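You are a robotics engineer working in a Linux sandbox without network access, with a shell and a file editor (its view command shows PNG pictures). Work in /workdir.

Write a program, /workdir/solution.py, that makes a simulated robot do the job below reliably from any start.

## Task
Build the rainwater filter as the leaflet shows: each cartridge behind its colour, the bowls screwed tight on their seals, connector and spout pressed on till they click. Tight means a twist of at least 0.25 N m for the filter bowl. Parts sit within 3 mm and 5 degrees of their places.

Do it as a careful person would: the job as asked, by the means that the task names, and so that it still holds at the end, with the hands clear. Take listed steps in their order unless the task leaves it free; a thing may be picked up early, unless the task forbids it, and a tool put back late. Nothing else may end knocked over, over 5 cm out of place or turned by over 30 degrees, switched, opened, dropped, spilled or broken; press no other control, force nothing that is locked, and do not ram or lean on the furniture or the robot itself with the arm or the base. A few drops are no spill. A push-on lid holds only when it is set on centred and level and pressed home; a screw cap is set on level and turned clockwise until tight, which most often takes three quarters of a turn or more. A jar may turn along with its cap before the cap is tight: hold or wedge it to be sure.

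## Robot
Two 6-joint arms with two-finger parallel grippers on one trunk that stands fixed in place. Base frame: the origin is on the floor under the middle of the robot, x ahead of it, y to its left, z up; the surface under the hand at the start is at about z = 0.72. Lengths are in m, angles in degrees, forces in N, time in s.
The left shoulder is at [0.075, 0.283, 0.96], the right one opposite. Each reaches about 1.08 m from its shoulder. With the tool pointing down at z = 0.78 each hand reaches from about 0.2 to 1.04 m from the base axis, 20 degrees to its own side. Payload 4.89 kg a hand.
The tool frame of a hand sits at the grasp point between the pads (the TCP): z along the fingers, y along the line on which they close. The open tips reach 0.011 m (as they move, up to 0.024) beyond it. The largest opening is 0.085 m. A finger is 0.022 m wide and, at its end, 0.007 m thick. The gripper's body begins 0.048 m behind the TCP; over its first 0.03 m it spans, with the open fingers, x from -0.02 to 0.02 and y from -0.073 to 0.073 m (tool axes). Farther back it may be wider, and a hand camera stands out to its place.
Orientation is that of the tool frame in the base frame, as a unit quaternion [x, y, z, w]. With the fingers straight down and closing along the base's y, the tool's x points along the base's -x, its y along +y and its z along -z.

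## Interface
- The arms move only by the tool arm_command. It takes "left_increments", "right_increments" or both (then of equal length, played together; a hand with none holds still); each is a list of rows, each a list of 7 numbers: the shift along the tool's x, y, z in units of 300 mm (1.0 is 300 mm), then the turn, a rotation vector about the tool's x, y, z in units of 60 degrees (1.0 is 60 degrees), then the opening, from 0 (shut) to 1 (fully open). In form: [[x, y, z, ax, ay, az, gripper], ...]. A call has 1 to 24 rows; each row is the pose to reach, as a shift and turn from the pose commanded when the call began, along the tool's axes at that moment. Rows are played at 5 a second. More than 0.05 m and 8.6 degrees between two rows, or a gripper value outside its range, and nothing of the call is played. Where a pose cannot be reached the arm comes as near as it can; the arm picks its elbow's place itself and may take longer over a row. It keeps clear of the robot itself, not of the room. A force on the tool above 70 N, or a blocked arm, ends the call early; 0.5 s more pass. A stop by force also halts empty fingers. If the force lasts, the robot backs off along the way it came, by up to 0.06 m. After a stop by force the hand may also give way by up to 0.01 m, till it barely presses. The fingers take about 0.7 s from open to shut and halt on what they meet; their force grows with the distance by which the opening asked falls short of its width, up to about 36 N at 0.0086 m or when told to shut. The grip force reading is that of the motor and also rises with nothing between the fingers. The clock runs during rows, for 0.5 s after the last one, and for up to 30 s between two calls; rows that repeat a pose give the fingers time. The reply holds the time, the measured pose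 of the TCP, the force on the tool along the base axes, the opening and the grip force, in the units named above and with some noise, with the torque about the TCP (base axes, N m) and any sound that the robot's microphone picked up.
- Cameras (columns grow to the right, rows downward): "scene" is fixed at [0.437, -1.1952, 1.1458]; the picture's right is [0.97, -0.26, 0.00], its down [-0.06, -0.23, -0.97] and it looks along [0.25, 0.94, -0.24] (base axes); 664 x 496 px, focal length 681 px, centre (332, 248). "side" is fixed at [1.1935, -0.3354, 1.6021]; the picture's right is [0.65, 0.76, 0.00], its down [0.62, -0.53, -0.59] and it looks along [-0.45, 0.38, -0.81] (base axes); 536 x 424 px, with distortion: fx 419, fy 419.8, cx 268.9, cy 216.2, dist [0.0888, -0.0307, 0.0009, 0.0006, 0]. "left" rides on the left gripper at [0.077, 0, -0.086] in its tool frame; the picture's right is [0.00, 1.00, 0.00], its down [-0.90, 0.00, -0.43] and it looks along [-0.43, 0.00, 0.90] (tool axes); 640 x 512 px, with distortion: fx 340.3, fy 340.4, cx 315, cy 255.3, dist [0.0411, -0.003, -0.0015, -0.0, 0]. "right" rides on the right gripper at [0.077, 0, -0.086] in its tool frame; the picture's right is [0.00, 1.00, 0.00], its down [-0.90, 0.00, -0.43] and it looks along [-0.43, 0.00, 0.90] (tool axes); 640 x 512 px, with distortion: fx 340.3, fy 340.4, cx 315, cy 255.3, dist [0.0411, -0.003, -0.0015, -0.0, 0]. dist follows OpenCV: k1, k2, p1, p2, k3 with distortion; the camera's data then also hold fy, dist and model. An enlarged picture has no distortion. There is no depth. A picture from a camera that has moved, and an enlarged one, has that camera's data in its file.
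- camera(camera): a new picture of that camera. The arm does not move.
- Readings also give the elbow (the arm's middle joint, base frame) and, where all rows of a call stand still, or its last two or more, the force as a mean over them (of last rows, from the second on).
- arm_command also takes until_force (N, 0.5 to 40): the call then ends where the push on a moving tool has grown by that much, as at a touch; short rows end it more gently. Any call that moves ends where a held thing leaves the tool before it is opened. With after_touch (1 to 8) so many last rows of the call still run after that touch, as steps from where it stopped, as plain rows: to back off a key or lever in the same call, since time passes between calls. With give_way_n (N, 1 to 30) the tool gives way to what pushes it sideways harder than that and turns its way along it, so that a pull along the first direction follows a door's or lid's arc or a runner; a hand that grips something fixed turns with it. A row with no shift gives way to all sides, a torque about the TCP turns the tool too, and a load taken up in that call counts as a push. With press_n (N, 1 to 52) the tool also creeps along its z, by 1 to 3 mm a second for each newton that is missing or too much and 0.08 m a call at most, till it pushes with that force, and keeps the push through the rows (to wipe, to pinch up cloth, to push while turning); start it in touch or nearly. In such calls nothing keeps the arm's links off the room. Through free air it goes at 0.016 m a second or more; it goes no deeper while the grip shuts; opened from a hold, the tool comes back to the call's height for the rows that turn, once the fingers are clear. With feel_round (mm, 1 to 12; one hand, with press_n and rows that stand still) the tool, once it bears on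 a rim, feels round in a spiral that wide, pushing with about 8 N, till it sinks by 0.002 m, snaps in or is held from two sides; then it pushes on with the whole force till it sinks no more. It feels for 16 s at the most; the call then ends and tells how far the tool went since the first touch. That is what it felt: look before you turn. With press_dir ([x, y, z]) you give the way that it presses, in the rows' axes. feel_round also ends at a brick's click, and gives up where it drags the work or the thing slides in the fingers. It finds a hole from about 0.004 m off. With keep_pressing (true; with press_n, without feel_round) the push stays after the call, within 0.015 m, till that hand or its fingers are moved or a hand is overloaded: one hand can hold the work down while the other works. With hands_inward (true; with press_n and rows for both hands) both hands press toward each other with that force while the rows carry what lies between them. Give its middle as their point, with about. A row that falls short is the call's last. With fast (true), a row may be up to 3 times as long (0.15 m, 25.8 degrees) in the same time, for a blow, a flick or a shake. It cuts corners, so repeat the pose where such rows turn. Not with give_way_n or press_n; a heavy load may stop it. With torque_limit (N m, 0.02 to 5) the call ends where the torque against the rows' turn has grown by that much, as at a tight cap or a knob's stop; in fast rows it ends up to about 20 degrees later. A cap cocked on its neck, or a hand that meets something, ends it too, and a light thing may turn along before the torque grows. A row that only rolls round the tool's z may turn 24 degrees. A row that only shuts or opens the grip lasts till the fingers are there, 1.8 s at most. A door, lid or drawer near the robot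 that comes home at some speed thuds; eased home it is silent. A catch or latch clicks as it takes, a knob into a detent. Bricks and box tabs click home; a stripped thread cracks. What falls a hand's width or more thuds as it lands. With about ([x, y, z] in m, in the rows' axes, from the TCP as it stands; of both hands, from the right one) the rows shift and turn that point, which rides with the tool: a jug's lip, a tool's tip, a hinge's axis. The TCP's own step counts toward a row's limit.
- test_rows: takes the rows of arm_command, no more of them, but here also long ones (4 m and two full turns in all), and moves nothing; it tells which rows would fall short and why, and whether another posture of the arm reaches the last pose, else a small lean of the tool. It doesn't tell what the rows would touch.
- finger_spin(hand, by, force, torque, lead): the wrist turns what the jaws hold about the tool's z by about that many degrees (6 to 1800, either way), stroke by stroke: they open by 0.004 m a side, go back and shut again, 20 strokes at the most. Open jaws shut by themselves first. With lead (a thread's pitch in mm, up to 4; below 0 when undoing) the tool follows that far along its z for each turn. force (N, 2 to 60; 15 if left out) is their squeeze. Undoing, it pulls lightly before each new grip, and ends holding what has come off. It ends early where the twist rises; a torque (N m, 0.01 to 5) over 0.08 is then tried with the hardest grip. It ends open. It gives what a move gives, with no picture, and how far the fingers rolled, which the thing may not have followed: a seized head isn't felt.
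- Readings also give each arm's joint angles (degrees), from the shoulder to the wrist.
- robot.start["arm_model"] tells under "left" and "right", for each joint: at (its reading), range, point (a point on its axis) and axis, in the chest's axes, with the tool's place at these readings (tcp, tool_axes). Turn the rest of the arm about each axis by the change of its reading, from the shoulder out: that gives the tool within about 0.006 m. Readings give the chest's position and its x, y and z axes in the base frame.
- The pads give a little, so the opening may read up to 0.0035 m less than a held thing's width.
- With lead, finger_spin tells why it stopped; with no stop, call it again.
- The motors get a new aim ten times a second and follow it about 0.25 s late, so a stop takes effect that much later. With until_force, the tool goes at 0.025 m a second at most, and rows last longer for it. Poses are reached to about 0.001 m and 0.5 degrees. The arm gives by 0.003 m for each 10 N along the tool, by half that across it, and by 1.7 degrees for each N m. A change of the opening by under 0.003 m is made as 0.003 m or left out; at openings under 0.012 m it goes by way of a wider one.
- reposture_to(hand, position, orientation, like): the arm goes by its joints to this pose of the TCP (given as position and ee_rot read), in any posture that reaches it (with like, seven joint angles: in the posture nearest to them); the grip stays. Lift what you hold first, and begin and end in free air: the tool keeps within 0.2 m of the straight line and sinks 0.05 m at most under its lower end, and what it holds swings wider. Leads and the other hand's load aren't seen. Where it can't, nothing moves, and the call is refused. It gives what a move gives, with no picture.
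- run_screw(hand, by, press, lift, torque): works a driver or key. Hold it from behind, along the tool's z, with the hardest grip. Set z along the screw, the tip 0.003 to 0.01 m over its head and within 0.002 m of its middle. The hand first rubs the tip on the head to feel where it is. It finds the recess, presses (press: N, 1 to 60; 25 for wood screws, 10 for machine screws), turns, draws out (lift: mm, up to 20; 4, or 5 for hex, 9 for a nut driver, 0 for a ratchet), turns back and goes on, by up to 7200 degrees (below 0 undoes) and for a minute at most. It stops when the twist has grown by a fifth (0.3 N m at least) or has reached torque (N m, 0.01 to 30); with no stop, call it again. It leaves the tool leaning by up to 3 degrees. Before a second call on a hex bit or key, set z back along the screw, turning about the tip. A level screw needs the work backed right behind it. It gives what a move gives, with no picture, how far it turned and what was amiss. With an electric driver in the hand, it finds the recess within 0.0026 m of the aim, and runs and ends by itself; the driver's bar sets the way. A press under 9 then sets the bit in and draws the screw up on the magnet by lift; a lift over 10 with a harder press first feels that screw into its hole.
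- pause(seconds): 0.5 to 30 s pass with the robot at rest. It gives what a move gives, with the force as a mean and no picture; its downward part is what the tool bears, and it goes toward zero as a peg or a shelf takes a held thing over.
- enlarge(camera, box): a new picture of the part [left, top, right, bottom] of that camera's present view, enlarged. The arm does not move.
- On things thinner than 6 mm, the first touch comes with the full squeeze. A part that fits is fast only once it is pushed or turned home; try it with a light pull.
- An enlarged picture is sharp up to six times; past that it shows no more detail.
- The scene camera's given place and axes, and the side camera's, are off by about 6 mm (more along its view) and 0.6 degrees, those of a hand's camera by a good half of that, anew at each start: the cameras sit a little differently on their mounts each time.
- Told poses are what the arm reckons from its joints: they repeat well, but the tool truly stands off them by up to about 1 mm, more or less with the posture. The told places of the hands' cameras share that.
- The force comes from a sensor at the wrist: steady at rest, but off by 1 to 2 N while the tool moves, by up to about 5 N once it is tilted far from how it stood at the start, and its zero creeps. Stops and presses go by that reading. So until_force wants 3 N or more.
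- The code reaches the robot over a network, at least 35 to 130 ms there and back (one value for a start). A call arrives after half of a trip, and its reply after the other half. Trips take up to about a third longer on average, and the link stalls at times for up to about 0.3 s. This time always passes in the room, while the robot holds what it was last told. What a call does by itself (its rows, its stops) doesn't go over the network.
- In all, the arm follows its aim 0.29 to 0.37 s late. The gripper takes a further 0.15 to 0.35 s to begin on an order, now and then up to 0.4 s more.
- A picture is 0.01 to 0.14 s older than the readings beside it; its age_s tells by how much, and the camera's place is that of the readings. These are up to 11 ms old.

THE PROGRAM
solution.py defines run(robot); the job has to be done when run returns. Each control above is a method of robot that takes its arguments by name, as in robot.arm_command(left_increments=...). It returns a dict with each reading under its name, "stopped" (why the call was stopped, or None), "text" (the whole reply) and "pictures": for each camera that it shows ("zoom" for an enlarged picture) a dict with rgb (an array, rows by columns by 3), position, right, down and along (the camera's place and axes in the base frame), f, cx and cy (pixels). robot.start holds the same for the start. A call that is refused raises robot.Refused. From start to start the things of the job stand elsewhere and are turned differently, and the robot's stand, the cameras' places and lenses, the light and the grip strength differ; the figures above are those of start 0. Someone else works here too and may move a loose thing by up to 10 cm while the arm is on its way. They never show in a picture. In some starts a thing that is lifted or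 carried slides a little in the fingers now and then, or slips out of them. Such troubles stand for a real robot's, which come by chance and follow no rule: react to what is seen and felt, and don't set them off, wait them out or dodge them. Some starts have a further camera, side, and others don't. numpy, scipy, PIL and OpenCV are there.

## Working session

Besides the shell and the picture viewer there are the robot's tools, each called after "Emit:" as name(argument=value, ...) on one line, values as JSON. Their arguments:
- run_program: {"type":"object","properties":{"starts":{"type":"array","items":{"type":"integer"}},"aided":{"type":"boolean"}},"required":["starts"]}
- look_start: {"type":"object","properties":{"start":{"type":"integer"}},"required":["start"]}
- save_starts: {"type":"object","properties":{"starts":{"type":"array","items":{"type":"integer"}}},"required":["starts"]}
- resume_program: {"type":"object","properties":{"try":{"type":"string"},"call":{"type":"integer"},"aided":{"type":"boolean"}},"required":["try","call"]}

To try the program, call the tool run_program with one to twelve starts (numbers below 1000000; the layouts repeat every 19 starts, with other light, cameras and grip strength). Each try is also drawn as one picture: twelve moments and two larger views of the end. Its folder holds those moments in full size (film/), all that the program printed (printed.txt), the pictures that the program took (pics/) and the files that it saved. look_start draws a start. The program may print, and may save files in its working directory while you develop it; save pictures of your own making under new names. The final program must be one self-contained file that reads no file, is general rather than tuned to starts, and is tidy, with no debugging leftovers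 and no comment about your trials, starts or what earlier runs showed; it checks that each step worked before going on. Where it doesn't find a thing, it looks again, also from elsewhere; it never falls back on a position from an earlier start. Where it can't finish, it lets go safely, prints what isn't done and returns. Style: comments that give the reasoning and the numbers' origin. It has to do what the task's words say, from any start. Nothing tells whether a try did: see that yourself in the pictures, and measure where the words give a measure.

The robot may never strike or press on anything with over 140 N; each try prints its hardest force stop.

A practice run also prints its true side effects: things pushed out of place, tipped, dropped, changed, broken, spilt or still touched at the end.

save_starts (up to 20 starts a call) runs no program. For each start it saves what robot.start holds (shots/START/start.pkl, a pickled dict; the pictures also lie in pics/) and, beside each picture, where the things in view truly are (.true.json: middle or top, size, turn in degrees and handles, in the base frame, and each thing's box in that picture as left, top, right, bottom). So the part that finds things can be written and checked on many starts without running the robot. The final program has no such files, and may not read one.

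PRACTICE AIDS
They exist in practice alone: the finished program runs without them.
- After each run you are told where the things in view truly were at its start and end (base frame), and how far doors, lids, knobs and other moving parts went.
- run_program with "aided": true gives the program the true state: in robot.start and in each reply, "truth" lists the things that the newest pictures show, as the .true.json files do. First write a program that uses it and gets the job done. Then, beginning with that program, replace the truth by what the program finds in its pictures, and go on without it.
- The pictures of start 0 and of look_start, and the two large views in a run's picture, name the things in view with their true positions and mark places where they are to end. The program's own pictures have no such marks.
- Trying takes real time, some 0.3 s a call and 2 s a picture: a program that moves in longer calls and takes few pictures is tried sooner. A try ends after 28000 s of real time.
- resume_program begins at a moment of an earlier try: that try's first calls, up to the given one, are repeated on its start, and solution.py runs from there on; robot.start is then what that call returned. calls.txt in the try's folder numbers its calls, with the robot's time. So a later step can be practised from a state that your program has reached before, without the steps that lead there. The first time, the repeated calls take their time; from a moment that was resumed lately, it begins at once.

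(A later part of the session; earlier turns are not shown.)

```bash
cd /workdir; ls; ls src; wc -l src/*.py; cat src/a_head.py src/b_arm.py
```

```text
cal.pkl
cuts.pkl
last.sh
m1.py
m2.py
mont.py
pics
runs
shots
solution.py
src
start0
summ.py
summ.txt
summ2.py
t1.py
t2.py
t3.py
t4.py
t5.py
t6.py
t7.py
t8.py
t9.py
t_cal.py
tint.pkl
v
__pycache__
a_head.py
b_arm.py
c_models.py
c_shapes.py
collect.py
d_view.py
data.py
dev.py
e_see.py
exp_lib.py
tools.py
  104 src/a_head.py
   67 src/b_arm.py
   66 src/c_models.py
  151 src/c_shapes.py
  142 src/collect.py
   74 src/d_view.py
   11 src/data.py
   39 src/dev.py
  120 src/e_see.py
   63 src/exp_lib.py
   31 src/tools.py
  868 total
"""Builds the rainwater filter in the leaflet's order: seals, cartridges, bowls, hose connector, spout.

Lengths are in m, angles in degrees, forces in N. A pose is a 4 x 4 matrix in the robot's base frame.
A part's own frame has its origin in the middle of its underside and z along its axis; the spout's
arch points along its x, and so does the filter base from its inlet to its outlet.
"""
import itertools

import cv2
import numpy as np
from scipy.optimize import least_squares
from scipy.spatial.transform import Rotation

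MM = 0.001
EX, EY, EZ = np.eye(3)
HANDS = ("left", "right")


class Trouble(Exception):
    """A step went wrong in a way that looking again and a new attempt may mend."""


# ---------------------------------------------------------------------------------------------
# Poses
# ---------------------------------------------------------------------------------------------

def pose(position=(0, 0, 0), rotation=np.eye(3)):
    """One pose, or a stack of them if position or rotation is a stack."""
    position, rotation = np.asarray(position, float), np.asarray(rotation, float)
    T = np.zeros(np.broadcast_shapes(position.shape[:-1], rotation.shape[:-2]) + (4, 4))
    T[..., :3, :3], T[..., :3, 3], T[..., 3, 3] = rotation, position, 1
    return T


def spin(axis, degrees):
    vectors = np.asarray(degrees, float)[..., None] * axis
    matrices = Rotation.from_rotvec(vectors.reshape(-1, 3), degrees=True).as_matrix()
    return matrices.reshape(vectors.shape + (3,))


def turn(axis, degrees):
    return pose(rotation=spin(axis, degrees))


def nudge(six):
    """The pose for a shift (m) and a rotation vector (rad)."""
    return pose(six[:3], cv2.Rodrigues(np.array(six[3:], float))[0])


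def inverse(T):
    back = np.swapaxes(T[..., :3, :3], -1, -2)
    return pose(-(back @ T[..., :3, 3:])[..., 0], back)


def carry(T, points):
    return points @ np.swapaxes(T[..., :3, :3], -1, -2) + T[..., None, :3, 3]


def shifted(T, vector):
    return pose(T[..., :3, 3] + vector, T[..., :3, :3])


def unit(v):
    return v / np.maximum(np.linalg.norm(v, axis=-1, keepdims=True), 1e-12)


def heading(v):
    return np.degrees(np.arctan2(v[..., 1], v[..., 0]))


def wrap(degrees):
    return (degrees + 180) % 360 - 180


def tilt_of(T):
    return np.degrees(np.arccos(np.clip(T[..., 2, 2], -1, 1)))


def gap(A, B):
    """Distance and angle between two poses."""
    cosine = (np.einsum("...ij,...ij", A[..., :3, :3], B[..., :3, :3]) - 1) / 2
    return np.linalg.norm(A[..., :3, 3] - B[..., :3, 3], axis=-1), np.degrees(np.arccos(np.clip(cosine, -1, 1)))


def blend(A, B, shares):
    """Poses on the straight way from A to B."""
    step = inverse(A) @ B
    vector = Rotation.from_matrix(step[:3, :3]).as_rotvec()
    shares = np.asarray(shares, float)[:, None]
    return A @ pose(shares * step[:3, 3], Rotation.from_rotvec(shares * vector).as_matrix())


def pointing(azimuth, lean):
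    """Tool axes with the fingers leaning from straight down toward the azimuth, the camera trailing."""
    return spin(EZ, azimuth) @ spin(EY, -np.asarray(lean, float)) @ np.diag([-1.0, 1.0, -1.0])


def circle(count):
    angles = (np.arange(count) + 0.5) * 2 * np.pi / count
    return np.stack([np.cos(angles), np.sin(angles), np.zeros(count)], axis=1)


def grid(*axes):
    return np.array(list(itertools.product(*axes)), float)


# ---------------------------------------------------------------------------------------------
# An arm's reach
# ---------------------------------------------------------------------------------------------

class Linkage:
    """Closed-form kinematics of one arm, elbow up, with its measures taken from robot.start["arm_model"].

    Its six angles are: the heading of the arm's plane, the upper arm from the vertical, the elbow's
    bend, the pitch of the last but one axis, the tool's lean out of the plane, and the tool's roll.
    """

    # The joints' ranges less a margin. A straight elbow cannot yield, and with the tool square to the
    # arm's plane the wrist spins wildly, so both are kept well away.
    LOW = np.array([-160, -60, 14, -60, -66, -171])
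    HIGH = np.array([160, 105, 150, 110, 66, 171])

    def __init__(self, model, chest):
        points = np.array(model["point"]) + chest
        across = np.array(model["axis"][1])
        in_plane = lambda v: np.linalg.norm(v - (v @ across) * across)
        self.foot = points[0]
        self.upper, self.fore = in_plane(points[3] - points[1]), in_plane(points[4] - points[3])
        self.offset = (points[5] - self.foot) @ across
        tcp, tool_z, fifth = np.array(model["tcp"]) + chest, np.array(model["tool_axes"][2]), unit(np.array(model["axis"][5]))
        self.wrist, self.tool = abs((tcp - points[5]) @ fifth), (tcp - points[5]) @ tool_z

    @staticmethod
    def _plane(angle):
        zero = np.zeros_like(angle)
        return np.stack([np.cos(angle), np.sin(angle), zero], -1), np.stack([-np.sin(angle), np.cos(angle), zero], -1)

    def angles(self, T):
        """Angles for tool poses; out of reach the elbow's bend comes out as 0."""
        x, z = T[..., :3, 0], T[..., :3, 2]
        centre = T[..., :3, 3] - self.tool * z - self.foot
        distance = np.hypot(centre[..., 0], centre[..., 1])
        plane = np.radians(heading(centre)) - np.arcsin(np.clip(self.offset / distance, -1, 1))
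        out, across = self._plane(plane)
        fifth = unit(np.cross(z, across))
        joint = centre - self.wrist * fifth
        ahead, up = (joint * out).sum(-1), joint[..., 2]
        cosine = (ahead ** 2 + up ** 2 - self.upper ** 2 - self.fore ** 2) / (2 * self.upper * self.fore)
        bend = np.arccos(np.clip(cosine, -1, 1))
        shoulder = np.arctan2(ahead, up) - np.arctan2(self.fore * np.sin(bend), self.upper + self.fore * np.cos(bend))
        pitch = np.arctan2(fifth[..., 2], (fifth * out).sum(-1))
        lean = np.arcsin(np.clip((z * across).sum(-1), -1, 1))
        roll = np.arctan2((np.cross(-fifth, x) * z).sum(-1), (-fifth * x).sum(-1))
        return np.degrees(np.stack([plane, shoulder, bend, pitch, lean, roll], -1))

    def joints(self, q):
        """Shoulder, elbow, the wrist's three joints and the tool pose for angles."""
        plane, shoulder, bend, pitch = (np.radians(q[..., i])[..., None] for i in range(4))
        out, across = self._plane(plane[..., 0])
        elbow = self.foot + self.upper * (np.sin(shoulder) * out + np.cos(shoulder) * EZ)
        first = elbow + self.fore * (np.sin(shoulder + bend) * out + np.cos(shoulder + bend) * EZ)
        second = first + self.offset * across
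        centre = second + self.wrist * (np.cos(pitch) * out + np.sin(pitch) * EZ)
        axes = spin(EZ, q[..., 0]) @ spin(EY, -q[..., 3]) @ spin(EX, q[..., 4]) @ pointing(0, 0) @ spin(EZ, q[..., 5])
        places = np.stack([np.broadcast_to(self.foot, elbow.shape), elbow, first, second, centre], -2)
        return places, pose(centre + self.tool * axes[..., 2], axes)

    def slack(self, T):
        """Degrees left to the nearest limit; negative for a pose out of reach."""
        q = self.angles(T)
        return np.minimum(q - self.LOW, self.HIGH - q).min(-1)
```

```bash
cd /workdir; cat src/c_shapes.py src/c_models.py
```

```text
# ---------------------------------------------------------------------------------------------
# Solids: everything is made of boxes and cylinders, for seeing and for keeping clear alike
# ---------------------------------------------------------------------------------------------

class Shape:
    """Boxes and cylinders, each with a frame, half sizes, a form and a paint."""

    BOX, DRUM, TUBE = range(3)  # a TUBE is a piece of a thin wire, seen as one streak rather than by its edges

    def __init__(self, frames, halves, forms, paints):
        self.frames, self.halves, self.forms, self.paints = frames, halves, forms, paints

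    def __len__(self):
        return len(self.forms)

    def __getitem__(self, rows):
        return Shape(self.frames[rows], self.halves[rows], self.forms[rows], self.paints[rows])

    def at(self, T):
        return Shape(T @ self.frames, self.halves, self.forms, self.paints)

    def near(self, points, reach):
        """The solids that may come within reach of one of these few points."""
        return self[self.distances(np.atleast_2d(points)).min(1) < reach]

    def _local(self, points):
        """Points (m, 3) in each solid's frame: (solids, m, 3)."""
        return (points - self.frames[:, None, :3, 3]) @ self.frames[:, :3, :3]

    def distances(self, points):
        """Signed distance of points (m, 3) from each solid: (solids, m)."""
        x, y, z = np.moveaxis(np.abs(self._local(points)), -1, 0)
        boxes = (self.forms == self.BOX)[:, None]
        hx, hy, hz = self.halves.T[..., None]
        a, b, c = np.where(boxes, x, np.hypot(x, y)) - hx, np.where(boxes, y - hy, -1), z - hz
        outside = np.sqrt(np.maximum(a, 0) ** 2 + np.maximum(b, 0) ** 2 + np.maximum(c, 0) ** 2)
        return outside + np.minimum(np.maximum(np.maximum(a, b), c), 0)

    def cast(self, eye, rays):
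        """For unit rays (m, 3): how far each goes (inf for a miss), the solid that it hits and the normal there."""
        o = self._local(eye[None])
        d = rays @ self.frames[:, :3, :3] + 1e-9
        h = self.halves[:, None]
        enter, leave = (-np.sign(d) * h - o) / d, (np.sign(d) * h - o) / d
        a = d[..., 0] ** 2 + d[..., 1] ** 2
        b = d[..., 0] * o[..., 0] + d[..., 1] * o[..., 1]
        square = b * b - a * (o[..., 0] ** 2 + o[..., 1] ** 2 - h[..., 0] ** 2)
        root = np.sqrt(np.maximum(square, 0))
        curved = self.forms != self.BOX
        enter[curved, :, :2] = np.where(square > 0, (-b - root) / a, np.inf)[curved, :, None]
        leave[curved, :, :2] = ((-b + root) / a)[curved, :, None]
        near = enter.max(-1)
        near[(near > leave.min(-1)) | (near < 0)] = np.inf
        solid, each = near.argmin(0), np.arange(len(rays))
        depth, face, d = near[solid, each], enter[solid, each].argmax(-1), d[solid, each]
        wall = (o[solid, 0] + np.minimum(depth, 9)[:, None] * d) * [1, 1, 0]
        normal = np.where((curved[solid] & (face < 2))[:, None], unit(wall), -np.sign(d) * np.eye(3)[face])
        return depth, solid, (self.frames[solid, :3, :3] @ normal[..., None])[..., 0]

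    def skin(self, spacing):
        """Points all over the surface, and the solid that each lies on."""
        points = []
        for frame, half, form in zip(self.frames, self.halves, self.forms):
            steps = [np.linspace(-h, h, int(np.ceil(2 * h / spacing)) + 1) for h in half]
            if form == self.BOX:
                local = grid(*steps)
                local = local[(np.abs(local) >= half - 1e-9).any(1)]
            else:
                rim = circle(max(6, int(np.ceil(2 * np.pi * half[0] / spacing)))) * half[0]
                ends = grid(steps[0], steps[1], [-half[2], half[2]])
                local = np.concatenate([rim + z * EZ for z in steps[2]] + [ends[np.hypot(*ends.T[:2]) < half[0]]])
            points.append(carry(frame, local))
        solids = np.repeat(np.arange(len(self)), [len(p) for p in points])
        points = np.concatenate(points)
        bare = self.distances(points).min(0) > -0.5 * MM
        return points[bare], solids[bare]

    def outline(self, eye, spacing):
        """Points on the edges that may show from the eye, their directions, and the radius of a tube there."""
        rows = []
        for frame, (hx, hy, hz), form in zip(self.frames, self.halves, self.forms):
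            half, lines = np.array([hx, hy, hz]), []
            if form == self.BOX:
                for i, (a, b) in itertools.product(range(3), grid([-1, 1], [-1, 1])):
                    lines.append((np.roll([0, a, b], i) * half, np.eye(3)[i], half[i]))
            elif form == self.TUBE:
                lines.append((np.zeros(3), EZ, max(hz, spacing / 2)))
            else:
                toward = carry(inverse(frame), eye[None])[0]
                spread = np.degrees(np.arccos(min(1, hx / (np.hypot(*toward[:2]) + 1e-9))))
                lines += [(spin(EZ, heading(toward) + s * spread)[:, 0] * hx, EZ, hz) for s in (-1, 1)]
            points, tangents = [], []
            for middle, direction, reach in lines:
                count = int(round(2 * reach / spacing))
                points.append(middle + ((np.arange(count) + 0.5) * 2 / max(count, 1) - 1)[:, None] * reach * direction)
                tangents.append(np.tile(direction, (count, 1)))
            if form == self.DRUM:
                rim = circle(max(8, int(2 * np.pi * hx / spacing)))
                ends = (-hz, hz) if hz > 0.3 * MM else (0,)
                points += [rim * hx + z * EZ for z in ends]
                tangents += [np.cross(EZ, rim)] * len(ends)
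            points = carry(frame, np.concatenate(points))
            radius = np.full(len(points), hx * (form == self.TUBE))
            rows.append(np.c_[points, np.concatenate(tangents) @ frame[:3, :3].T, radius])
        rows = np.concatenate(rows)
        return rows[:, :3], rows[:, 3:6], rows[:, 6]


def join(*shapes):
    return Shape(*(np.concatenate([getattr(s, field) for s in shapes]) for field in ("frames", "halves", "forms", "paints")))


def solid(frame, half, form, paint):
    return Shape(frame[None], np.array([half], float), np.array([form]), np.array([list(PAINTS).index(paint)]))


def between(a, b):
    """The frame midway between two points (mm), with z toward the second and x level or along x, and half their distance."""
    a, b = np.array(a) * MM, np.array(b) * MM
    z = unit(b - a)
    x = EX if abs(z[0]) < 1e-6 else unit(np.cross(z, EZ if abs(z[2]) < 0.99 else EY))
    return pose((a + b) / 2, np.stack([x, np.cross(z, x), z], 1)), np.linalg.norm(b - a) / 2


# The makers below take millimetres, as the parts were measured.

def box(xs, ys, zs, paint):
    ranges = np.array([xs, ys, zs]) * MM
    return solid(pose(ranges.mean(1)), np.abs(ranges[:, 1] - ranges[:, 0]) / 2, Shape.BOX, paint)


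def bar(a, b, width, thickness, paint):
    frame, reach = between(a, b)
    return solid(frame, [width * MM / 2, thickness * MM / 2, reach], Shape.BOX, paint)


def rod(a, b, diameter, paint, form=Shape.DRUM):
    frame, reach = between(a, b)
    return solid(frame, [diameter * MM / 2] * 2 + [reach], form, paint)


def drum(diameter, low, high, paint, x=0):
    return rod([x, 0, low], [x, 0, high], diameter, paint)


def tube(points, diameter, paint):
    """Each piece runs a little past its ends, so that the bends close."""
    return join(*(rod(a - 0.08 * diameter * unit(b - a), b + 0.08 * diameter * unit(b - a), diameter, paint, Shape.TUBE)
                  for a, b in zip(points[:-1], points[1:])))


# Colours as natural logarithms of their ratio to the table's wood, which cancels light and colour cast:
# brightness facing up, brightness facing sideways, red over green, blue over green, spread of these two.
PAINTS = dict(
    wood=(0, -0.5, 0, 0, 0.03), pale=(0.15, -0.6, -0.05, -0.04, 0.025), paper=(0.3, 0.3, -0.13, 0.13, 0.04),
    white=(0.55, -0.05, -0.13, 0.13, 0.05), steel=(0.75, 0.1, -0.14, 0.16, 0.05), chrome=(0.5, -0.25, -0.12, 0.15, 0.06),
    grey=(-0.3, -0.8, -0.15, 0.2, 0.07), slate=(-0.36, -1.0, -0.23, 0.24, 0.06), black=(-1.15, -1.9, -0.16, 0.22, 0.15),
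    hole=(-2.3, -2.3, -0.16, 0.2, 0.2), hand=(-1.9, -1.9, -0.1, 0.15, 0.15), clear=(0.07, -0.34, -0.28, 0.24, 0.08),
    blue=(-0.1, -1.15, -0.85, 0.73, 0.25), navy=(-0.7, -1.0, -0.8, 0.85, 0.3),
    red=(-0.45, -0.8, 0.85, -0.12, 0.3), orange=(-0.5, -0.9, 0.7, -0.95, 0.35))
NECKS = (-90, 0, 90)
PORT = 157


def cartridge_shape(paint):
    return join(drum(40, 0, 100, paint), drum(15, 100, 100.1, "hole"), drum(15, -0.1, 0, "hole"))


def spout_shape():
    bend = np.radians(np.linspace(0, 180, 9))
    arch = np.c_[27.5 * (1 - np.cos(bend)), 0 * bend, 101 + 27.5 * np.sin(bend)]
    return join(drum(22, 0, 30, "chrome"), tube(np.r_[[[0, 0, 30]], arch, [[55, 0, 95]]], 9, "chrome"))


def seal_shape():
    ring = circle(18) * 28.03 + [0, 0, 2.5]
    return tube(np.r_[ring, ring[:1]], 5, "red")


SHAPES = {
    "base": join(box([-180, 180], [-50, 50], [0, 30], "white"),
                 *(drum(48.6, 30, 47.5, "slate", x) for x in NECKS), *(drum(14, 47.5, 68, "white", x) for x in NECKS),
                 *(drum(23, 30, 35, "steel", x) for x in (-PORT, PORT)), drum(13, 35, 53, "steel", -PORT), drum(9.5, 35, 53, "steel", PORT),
                 box([-35, 35], [-50.2, -50], [4, 26], "navy"), box([55, 125], [-50.2, -50], [4, 26], "black")),
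    "leaflet": join(bar([0, 0, 0], [0, 97, 265], 420, 2, "paper"), box([-210, 210], [0, 193], [0, 2], "paper")),
    "rest": join(box([-125, 125], [-35, 35], [0, 5], "pale"), *(box([-125, 125], [11 * s, 17 * s], [5, 13], "pale") for s in (-1, 1))),
    "stand": join(drum(72, 0, 12, "pale"), drum(8, 12, 30, "pale")),
    "seal": seal_shape(),
    "white cartridge": cartridge_shape("white"),
    "blue cartridge": cartridge_shape("blue"),
    "black cartridge": cartridge_shape("black"),
    "bowl": join(drum(58, 0, 12, "navy"), drum(56, 12, 92, "clear"), drum(58, 92, 112, "navy"), drum(52, 112, 120, "clear")),
    "connector": join(drum(29.4, 0, 22, "orange"), drum(25, 22, 40, "grey"), drum(12.5, 40, 56, "grey")),
    "spout": spout_shape(),
}


def tip_reach(width):
    """How far the fingertips stand beyond the TCP: they swing on links of 57 mm, from 11 mm when open to 24."""
    return (np.sqrt(57.15 ** 2 - (width / MM / 2 - 4.9) ** 2) - 32) * MM


def gripper_shape(width):
    half, tip = width / MM / 2, tip_reach(width) / MM
    outer = np.array([55 + 7 * half / 42.5, -63 - 24 * half / 42.5])
    parts = [box([-19, 19], [-20, 20], [-97, -48], "hand"), box([-30, 30], [-37, 37], [-97, -72], "hand"), drum(78, -150, -97, "hand"),
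             box([-55, -37], [-18, 18], [-122, -80], "hand")]
    for s in (-1, 1):
        parts += [box([-11, 11], [s * half, s * (half + 7)], [tip - 38, tip], "hand"),
                  box([-8, 8], [s * (half + 7), s * (half + 14)], [tip - 38, tip - 6], "hand"),
                  bar([0, s * (half + 7), tip - 44], [0, s * (half + 30), tip - 51], 27, 13, "hand"),
                  bar([0, s * (half + 7.8), tip - 39], [0, s * 12.7, -77], 39, 12, "hand"),
                  bar([0, s * (half + 25.7), tip - 48], [0, s * outer[0], outer[1]], 27, 12, "hand"),
                  bar([0, s * outer[0], outer[1]], [0, s * 30, -83], 27, 14, "hand")]
    return join(*parts)
```

```bash
cd /workdir; cat src/d_view.py src/e_see.py
```

```text
# ---------------------------------------------------------------------------------------------
# Pictures
# ---------------------------------------------------------------------------------------------

def sample(image, uv):
    """Bilinear reading of an image at pixels uv (..., 2); cv2.remap takes under 32768 rows at once."""
    flat = uv.reshape(-1, 2).astype(np.float32)
    padded = np.zeros((-(-max(len(flat), 1) // 1024) * 1024, 2), np.float32)
    padded[:len(flat)] = flat
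    values = cv2.remap(image, padded.reshape(-1, 1024, 2), None, cv2.INTER_LINEAR, borderMode=cv2.BORDER_REPLICATE)
    return values.reshape((-1,) + image.shape[2:])[:len(flat)].reshape(uv.shape[:-1] + image.shape[2:])


class View:
    """A picture with its camera: x to the right, y down, z along the line of sight."""

    def __init__(self, picture, fix=np.eye(4)):
        self.rgb = np.asarray(picture["rgb"], np.float32)
        self.size = np.array(self.rgb.shape[1::-1])
        axes = np.array([picture["right"], picture["down"], picture["along"]], float).T
        self.told = pose(picture["position"], Rotation.from_matrix(axes).as_matrix())
        self.T = self.told @ fix
        self.focal = np.array([picture["f"], picture.get("fy", picture["f"])], float)
        self.centre = np.array([picture["cx"], picture["cy"]]) - 0.5  # told from the first pixel's corner
        self.dist = np.array(picture.get("dist", np.zeros(5)), float)

    @property
    def eye(self):
        return self.T[:3, 3]

    def project(self, points):
        """Pixels of points; those behind the camera or far outside its field land outside the picture."""
        local = (points - self.eye) @ self.T[:3, :3]
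        x, y = np.moveaxis(np.clip(local[..., :2] / np.maximum(local[..., 2:], 1e-6), -1.6, 1.6), -1, 0)
        k1, k2, p1, p2, k3 = self.dist
        r2 = x * x + y * y
        radial = 1 + r2 * (k1 + r2 * (k2 + r2 * k3))
        bent = np.stack([x * radial + 2 * p1 * x * y + p2 * (r2 + 2 * x * x),
                         y * radial + 2 * p2 * x * y + p1 * (r2 + 2 * y * y)], -1)
        return bent * self.focal + self.centre

    def rays(self, uv):
        """Unit directions of pixels (n, 2) in the camera's axes."""
        flat = cv2.undistortPoints(((uv - self.centre) / self.focal)[:, None], np.eye(3), self.dist)[:, 0]
        return unit(np.c_[flat, np.ones(len(flat))])

    def inside(self, uv, border=2):
        return ((uv >= border) & (uv <= self.size - 1 - border)).all(-1)

    def balance(self, tint):
        """Takes the colours relative to the table's wood, whose tint in this camera is about known."""
        colours = logs(cv2.resize(self.rgb, None, fx=0.25, fy=0.25, interpolation=cv2.INTER_AREA)).reshape(-1, 3)
        weights = np.exp(-((colours[:, 1:] - tint) ** 2).sum(1) / (2 * 0.03 ** 2)) * (colours[:, 0] > np.log(40)) + 1e-3
        share = weights.sum() / (weights.sum() + 200)
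        tint = tint + share * (np.average(colours[:, 1:], 0, weights) - tint)
        wood = np.r_[np.average(colours[:, 0], 0, weights), tint]
        self.colours = logs(cv2.GaussianBlur(self.rgb, (0, 0), 0.7)) - np.float32(wood)
        self.tones = tones(logs(self.rgb) - np.float32(wood))


def logs(rgb):
    """Brightness, red over green and blue over green, as logarithms; the 6 keeps the grain of black in bounds."""
    r, g, b = np.moveaxis(np.log(rgb + 6), -1, 0)
    return np.stack([(r + g + b) / 3, r - g, b - g], -1)


def tones(colours):
    """The same on a linear scale, on which a blurred edge stays in its place; hue counts more, as shade leaves it alone."""
    light, red, blue = np.moveaxis(colours, -1, 0)
    g = np.exp(light - (red + blue) / 3)
    r, b = g * np.exp(red), g * np.exp(blue)
    return np.stack([(r + g + b) / 3, 2 * (r - g), 2 * (b - g)], -1)


# ---------------------------------------------------------------------------------------------
# Measuring a thing: its model's edges are laid onto the edges in the pictures
# ---------------------------------------------------------------------------------------------

PALETTE = np.array(list(PAINTS.values()))
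CHROME, HAND = list(PAINTS).index("chrome"), list(PAINTS).index("hand")
WINDOW = np.arange(-4.5, 5)  # the steps across an edge at which model and picture are compared


def in_sight(scene, eye, points, slack=0.01):
    """The solids that lie in the cone from the eye round these points."""
    rays = unit(points - eye)
    middle = unit(rays.mean(0))
    toward = scene.frames[:, :3, 3] - eye
    distance = np.linalg.norm(toward, axis=1)
    size = np.arcsin(np.minimum(1, (np.linalg.norm(scene.halves, axis=1) + slack) / distance))
    return scene[np.arccos(np.clip(toward @ middle / distance, -1, 1)) < size + np.arccos(np.clip((rays @ middle).min(), -1, 1))]


def render(scene, eye, points):
    """Colour, distance and paint of what should be seen toward each point; behind all things lies the wood."""
    rays = unit(points - eye)
    depth, solid, normal = in_sight(scene, eye, points).cast(eye, rays)
    hit = np.isfinite(depth)
    paint = np.where(hit, in_sight(scene, eye, points).paints[solid], 0)
    up, side, red, blue, _ = PALETTE[paint].T
    lit = np.where(hit, np.clip(normal[:, 2], 0, 1), 1)
    # Chrome is bright where it mirrors the sky, and dull and wood-coloured where it mirrors the table.
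    sky = np.clip(0.4 + 0.8 * (rays - 2 * (rays * normal).sum(1, keepdims=True) * normal)[:, 2], 0, 1)
    lit, hue = np.where(paint == CHROME, sky, lit), np.where(paint == CHROME, np.sqrt(sky), 1)
    return np.stack([side + lit * (up - side), hue * red, hue * blue], -1), depth, paint


class Edges:
    """Short cuts across a shape's visible edges in one view, each matched with the picture at many offsets."""

    def __init__(self, shape, others, view, tolerance):
        distance = np.linalg.norm(shape.frames[:, :3, 3].mean(0) - view.eye)
        spacing = max(3 * distance / view.focal[0], shape.halves.max(1).sum() / 80, 1.5 * MM)
        points, tangents, radii = shape.outline(view.eye, spacing)
        scene = join(shape, others, view.screen)
        distance = np.linalg.norm(points - view.eye, axis=1)
        seen = view.inside(view.project(points), 8) & (np.linalg.norm(np.cross(tangents, unit(points - view.eye)), axis=1) > 0.25)
        if seen.any():
            seen[seen] = render(scene, view.eye, points[seen])[1] > (distance - 4 * radii - 1.5 * MM)[seen]
        points, tangents, radii, distance = points[seen], tangents[seen], radii[seen], distance[seen]
        self.points, self.across = points, unit(np.cross(tangents, points - view.eye))
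        self.steps = np.maximum(np.maximum(distance / view.focal[0], radii / 3), 0.25 * MM)
        reach = int(min(25, tolerance / np.median(self.steps) + 2)) if len(points) else 2
        self.offsets = np.arange(-reach, reach + 1)
        self.scores, self.clear = np.zeros((0, len(self.offsets))), np.zeros(0)
        if len(points):
            self._compare(scene, view)

    def _cuts(self, steps):
        return self.points[:, None] + (self.steps[:, None] * steps)[..., None] * self.across[:, None]

    def _compare(self, scene, view):
        colours, _, paints = render(scene, view.eye, self._cuts(WINDOW).reshape(-1, 3))
        expected = tones(colours).reshape(-1, len(WINDOW), 3) @ np.eye(3)
        expected -= expected.mean(1, keepdims=True)
        contrast = np.sqrt((expected ** 2).sum((1, 2)) / len(WINDOW))
        keep = (contrast > 0.1) & (paints.reshape(-1, len(WINDOW)) != HAND).all(1)
        self.points, self.across, self.steps = self.points[keep], self.across[keep], self.steps[keep]
        expected, contrast = expected[keep], contrast[keep]
        seen = sample(view.tones, view.project(self._cuts(np.arange(WINDOW[0] + self.offsets[0], WINDOW[-1] + self.offsets[-1] + 1))))
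        seen = np.lib.stride_tricks.sliding_window_view(seen, len(WINDOW), axis=1)
        seen = seen - seen.mean(-1, keepdims=True)
        # A correlation, damped where the picture has far less contrast than there should be: that is grain.
        self.scores = (np.einsum("nwc,nocw->no", expected, seen) / len(WINDOW) / contrast[:, None]
                       / np.sqrt((seen ** 2).mean(-1).sum(-1) + (0.3 * contrast[:, None]) ** 2))
        self.clear = np.minimum(contrast / 0.3, 1)

    def best(self, guess, spread):
        """For each cut the offset (m) and the score of the best match near the guess."""
        off = (self.offsets * self.steps[:, None] - guess[:, None]) / (spread + 1.5 * self.steps[:, None])
        peak = np.pad((self.scores[:, 1:-1] >= self.scores[:, :-2]) & (self.scores[:, 1:-1] > self.scores[:, 2:]), [(0, 0), (1, 1)])
        rated = np.where(peak, np.maximum(self.scores, 0) * np.exp(-off ** 2 / 4), 0)
        each, index = np.arange(len(rated)), np.clip(rated.argmax(1), 1, len(self.offsets) - 2)
        before, at, after = (self.scores[each, index + k] for k in (-1, 0, 1))
        fraction = np.clip((after - before) / np.maximum(4 * at - 2 * before - 2 * after, 1e-6), -0.5, 0.5)
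        return (self.offsets[index] + fraction) * self.steps, np.where(rated.max(1) > 0, at, 0)


def twists(frame, shifts, turns):
    """Ways in which a thing may be off: shifts (mm) along, and turns (degrees) about, a frame's axes."""
    axes = frame[:3, :3].T
    spins = axes * np.radians(turns)[:, None]
    return np.r_[np.c_[axes * np.array(shifts)[:, None] * MM, 0 * axes], np.c_[np.cross(frame[:3, 3], spins), spins]]


def fit(shape, T, freedom, others, views, tolerance):
    """Refines a pose that is good to about the tolerance. Gives it with the match's quality (0 to 1) and weight."""
    total = np.zeros(len(freedom))
    for spread in [tolerance / 2 ** k for k in range(5) if tolerance / 2 ** k > 1.4 * MM] + [MM]:
        found = [e for e in (Edges(shape.at(T), others, view, spread) for view in views) if len(e.points)]
        if not found:
            return T, 0, 0
        points, across, steps, clear = (np.concatenate([getattr(e, name) for e in found]) for name in ("points", "across", "steps", "clear"))
        slopes = np.c_[across, np.cross(points, across)] @ freedom.T
        cuts = np.cumsum([len(e.points) for e in found])[:-1]
        change = np.zeros(len(freedom))
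        for share in (1, 0.7, 0.5, 0.35, 0.25):
            guess = slopes @ change
            offsets, scores = np.concatenate([e.best(g, share * spread) for e, g in zip(found, np.split(guess, cuts))], axis=1)
            # Neighbouring cuts share their errors, so each counts as good to 2 steps + 0.5 mm only.
            weights = clear * scores ** 3 / (2 * steps + 0.5 * MM) ** 2 / (1 + ((offsets - guess) / (share * spread + 0.7 * steps)) ** 2)
            change = np.linalg.solve((slopes.T * weights) @ slopes + np.eye(len(freedom)), (slopes.T * weights) @ offsets - total)
        total += change
        T = screwed(change @ freedom, T)
    agree = scores * np.exp(-((offsets - slopes @ change) / (steps + 0.7 * MM)) ** 2 / 2)
    return T, np.average(agree, weights=clear), clear.sum()


def screwed(twist, T):
    """The pose after a small motion, given as the speed of the base frame's origin and a rotation vector."""
    position = T[:3, 3] + twist[:3] + np.cross(twist[3:], T[:3, 3])
    return pose(position, cv2.Rodrigues(twist[3:])[0] @ T[:3, :3])
```

```bash
cd /workdir; cat src/dev.py src/data.py t_cal.py t7.py
```

```text
import sys,time,os; sys.path.insert(0,'/workdir/src')
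from data import *
for f in('a_head','b_arm','c_shapes','c_models','d_view','e_see'):
    if os.path.exists(f'/workdir/src/{f}.py'): exec(compile(open(f'/workdir/src/{f}.py').read(),f,'exec'))
TINT=pickle.load(open('/workdir/tint.pkl','rb')) if os.path.exists('/workdir/tint.pkl') else None
CAL=pickle.load(open('/workdir/cal.pkl','rb'))
NAMES={'filter base':'base','bowl seal':'seal','filter bowl':'bowl','hose connector':'connector','swivel spout':'spout','seal rest':'rest','spout stand':'stand','filter leaflet':'leaflet'}
def truthposes(truth):
    out=[]
    for t in truth:
        k=NAMES.get(t['name'],t['name']); c=np.array(t['centre']); R=spin(EZ,t['yaw'])
        if t['tilt']>3: out.append((k,None,t)); continue
        c[2]-=t['size'][2]/2
        if abs(c[2]-0.72)<0.0011: c[2]=0.72
        if k=='seal' and abs(c[2]-0.733)<0.001: c[2]=0.733
        if k=='spout': c-=R[:,0]*0.0245
        if k=='leaflet': c-=R[:,1]*0.0965
        out.append((k,pose(c,R),t))
    return out
def mkview(d,m):
    v=View(pic(d,m),nudge(CAL[d,m['cam']][:6]) if m['cam'] in HANDS else np.eye(4)); v.m=m
    if m['cam'] in HANDS: v.tool=np.array(m['tool']); v.screen=gripper_shape(m['width']).at(v.tool)
    if m['cam'] in HANDS: v.balance(TINT[d,m['cam']])
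    return v
def overlay(v,shapes,scale=2,world=None,im=None,col=(0,255,0)):
    if im is None: im=cv2.resize((255*(v.rgb[...,::-1]/255)**0.6).astype(np.uint8),None,fx=scale,fy=scale,interpolation=cv2.INTER_CUBIC)
    world=world or join(*shapes)
    for s in shapes:
        P,t,r=s.outline(v.eye,0.002)
        side=unit(np.cross(t,P-v.eye))*r[:,None]; P=np.r_[P+side,(P-side)[r>0]]
        dd=np.linalg.norm(P-v.eye,axis=1); ok=world.cast(v.eye,(P-v.eye)/dd[:,None])[0]>dd-0.002
        for u in (v.project(P[ok])+0.5)*scale-0.5: cv2.circle(im,(int(round(u[0])),int(round(u[1]))),0,col,1)
    return im
def sheet(ims,out,cols):
    h=max(i.shape[0] for i in ims); w=max(i.shape[1] for i in ims); o=[]
    for i in ims:
        c=np.zeros((h,w,3),np.uint8); c[:i.shape[0],:i.shape[1]]=i; o.append(c)
    while len(o)%cols: o.append(np.zeros((h,w,3),np.uint8))
    cv2.imwrite(out,np.vstack([np.hstack(o[i:i+cols]) for i in range(0,len(o),cols)]))
import json,glob,pickle,cv2,numpy as np
DIRS=sorted(glob.glob('/workdir/runs/01[12]_start*'),key=lambda d:int(d.split('start')[1]))
def metas(d):
    return [json.loads(l) for l in open(d+'/meta.jsonl')]
def pic(d,m):
    p={k:np.array(v) if isinstance(v,list) else v for k,v in m.items() if k in('position','right','down','along','f','fy','cx','cy','dist')}
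    if 'tool' in m:
        R=np.array([p['right'],p['down'],p['along']]).T; p['position']=np.array(m['tool'])[:3,3]+R@np.array([0,-0.077*0.903+0.086*0.43,-0.077*0.43-0.086*0.903])
    p['rgb']=cv2.imread(d+'/d%03d.png'%m['n'])[...,::-1].copy(); return p
def start(d): return pickle.load(open(d+'/start.pkl','rb'))
def byno(n): return [d for d in DIRS if d.endswith('start%d'%n)][0]
import sys,time; sys.path.insert(0,'src')
from data import *
for f in('a_head','b_arm','d_view'): exec(open(f'src/{f}.py').read())
def plane_hits(T,rays,z):
    d=rays@T[:3,:3].T; return T[:2,3]+d[:,:2]*((z-T[2,3])/d[:,2:])
def tracks(views,z,centre,res=0.001,half=0.36):
    a=np.arange(-half,half,res); P=np.stack([*np.meshgrid(a+centre[0],a+centre[1]),np.full((len(a),len(a)),z)],-1)
    ims=[];masks=[]
    for v in views:
        uv=v.project(P); g=np.log(sample(v.rgb,uv).mean(-1)+8)
        ok=v.inside(uv)&(g>np.log(45))&((v.eye[2]-z)/np.linalg.norm(P-v.eye,axis=-1)>0.6)
        fine=cv2.GaussianBlur(g,(0,0),1.0)-cv2.GaussianBlur(g,(0,0),4)
        fine/=np.sqrt(cv2.GaussianBlur(fine**2,(0,0),10))+0.004
        ims.append(np.clip(128+45*fine,0,255).astype(np.uint8)); masks.append(cv2.erode(ok.astype(np.uint8),np.ones((25,25))))
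    out=[]
    for i,j in itertools.combinations(range(len(views)),2):
        p=cv2.goodFeaturesToTrack(ims[i],150,0.02,14,mask=masks[i]*masks[j],blockSize=15)
        if p is None: continue
        q=[];k=[]
        for x,y in p[:,0].astype(int):
            h,s=14,14
            if min(x,y)<h+s or max(x,y)>=len(a)-h-s: continue
            m=cv2.matchTemplate(ims[j][y-h-s:y+h+s+1,x-h-s:x+h+s+1],ims[i][y-h:y+h+1,x-h:x+h+1],cv2.TM_CCOEFF_NORMED)
            _,b,_,(u,w)=cv2.minMaxLoc(m)
            if b>0.75: k.append([x,y]); q.append([x+u-s,y+w-s])
        if not k: continue
        k=np.float32(k); q,st,_=cv2.calcOpticalFlowPyrLK(ims[i],ims[j],k,np.float32(q),winSize=(29,29),maxLevel=0,flags=cv2.OPTFLOW_USE_INITIAL_FLOW)
        w=lambda t:np.c_[t*res-half+centre[:2],np.full(len(t),z)]
        out.append((i,j,unit(carry(inverse(views[i].T),w(k))),unit(carry(inverse(views[j].T),w(q)))))
    return out,ims
def calibrate(views,centre,zsig=0.005,verbose=False):
    x=np.zeros(7)
    for it in range(2):
        for v in views: v.T=v.told@nudge(x[:6])
        tr,ims=tracks(views,0.72+x[6],centre)
        def res(x):
            F=nudge(x[:6]); z=0.72+x[6]
            return np.concatenate([plane_hits(views[i].told@F,a,z)-plane_hits(views[j].told@F,b,z) for i,j,a,b in tr])
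        prior=np.array([0.004]*3+[0.007]*3+[zsig])
        for sc in (0.004,0.002,0.001,0.0005,0.0005):
            w=1/(1+(np.linalg.norm(res(x),axis=1)/sc)**2)
            x=least_squares(lambda x:np.r_[(res(x)*w[:,None]).ravel()/0.002,x/prior],x,x_scale=prior,method='lm').x
    r=np.linalg.norm(res(x),axis=1)
    return x,len(r),(r<0.001).sum(),np.median(r[r<0.001]),ims
if __name__=='__main__':
  R={}
  for d in DIRS:
    M=metas(d)
    for h in HANDS:
        ms=[m for m in M if m['cam']==h and m['tag']=='cal']
        views=[View(pic(d,m)) for m in ms]; c=np.array(ms[0]['tool'])[:3,3]; c=c+0.08*unit(c*[1,1,0])
        t=time.time(); x,n,g,md,ims=calibrate(views,c); R[d,h]=x
        A=np.array(ms[0]['tool']); mount=inverse(A)@views[0].told@nudge(x[:6])
        print(d[-3:],h[0],'mount',np.round(mount[:3,3]*1e3,1),'rot',np.round(np.degrees(x[3:6]),2),'z',round(x[6]*1e3,1),n,g,round(md*1e3,2),round(time.time()-t,1))
  pickle.dump(R,open('cal.pkl','wb'))
import pickle,numpy as np,collections
G=pickle.load(open('cuts.pkl','rb'))
def solve(A,b,w):
    x=np.zeros(A.shape[1])
    for i in range(8):
        ww=w/(1+((b-A@x)/0.5)**2); x=np.linalg.solve((A.T*ww)@A+0.3*np.eye(len(x)),(A.T*ww)@b)
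    return np.round(x,2)
for k,g in G.items():
    g=np.concatenate(g); P,N,o,s,st=g[:,:3].copy(),g[:,3:6],g[:,6],g[:,7],g[:,8]
    if k in('spout','rest'): continue
    cx=np.zeros(len(P))
    if k=='base':
        C=np.array([-157,-90,0,90,157]); cx=C[np.abs(P[:,:1]-C).argmin(1)]; P[:,0]-=cx
    r=np.hypot(P[:,0],P[:,1]); R=P[:,:2]/np.maximum(r[:,None],1e-6); nr=(N[:,:2]*R).sum(1)
    B=collections.defaultdict(list)
    for i in range(len(P)):
        if k=='base' and r[i]>24.4 or (k=='base' and abs(cx[i])>100 and r[i]>12):
            x,y=abs(P[i,0]+cx[i]),abs(P[i,1]); key=('end' if x>179.9 else 'side',round(P[i,2]) if P[i,2] in(0,30) or abs(P[i,2]-30)<.01 or abs(P[i,2])<.01 else -1); nr[i]=N[i,0]*np.sign(P[i,0]+cx[i]) if x>179.9 else N[i,1]*np.sign(P[i,1])
        else: key=(round(2*r[i],1) if k!='seal' else 0,round(P[i,2],1) if abs(abs(nr[i])-1)>1e-4 else 'wall',cx[i] if abs(cx[i])>100 else 0)
        B[key].append(i)
    for key,I in sorted(B.items(),key=str):
        I=np.array(I)
        if len(I)>80: print('%-16s'%k,[str(x) for x in key],len(I),'score %.2f'%s[I].mean(),'dr,dz,dx',solve(np.c_[nr[I],N[I,2],N[I,0]*(k=='base' and len(key)==3)],o[I],s[I]**3))
```

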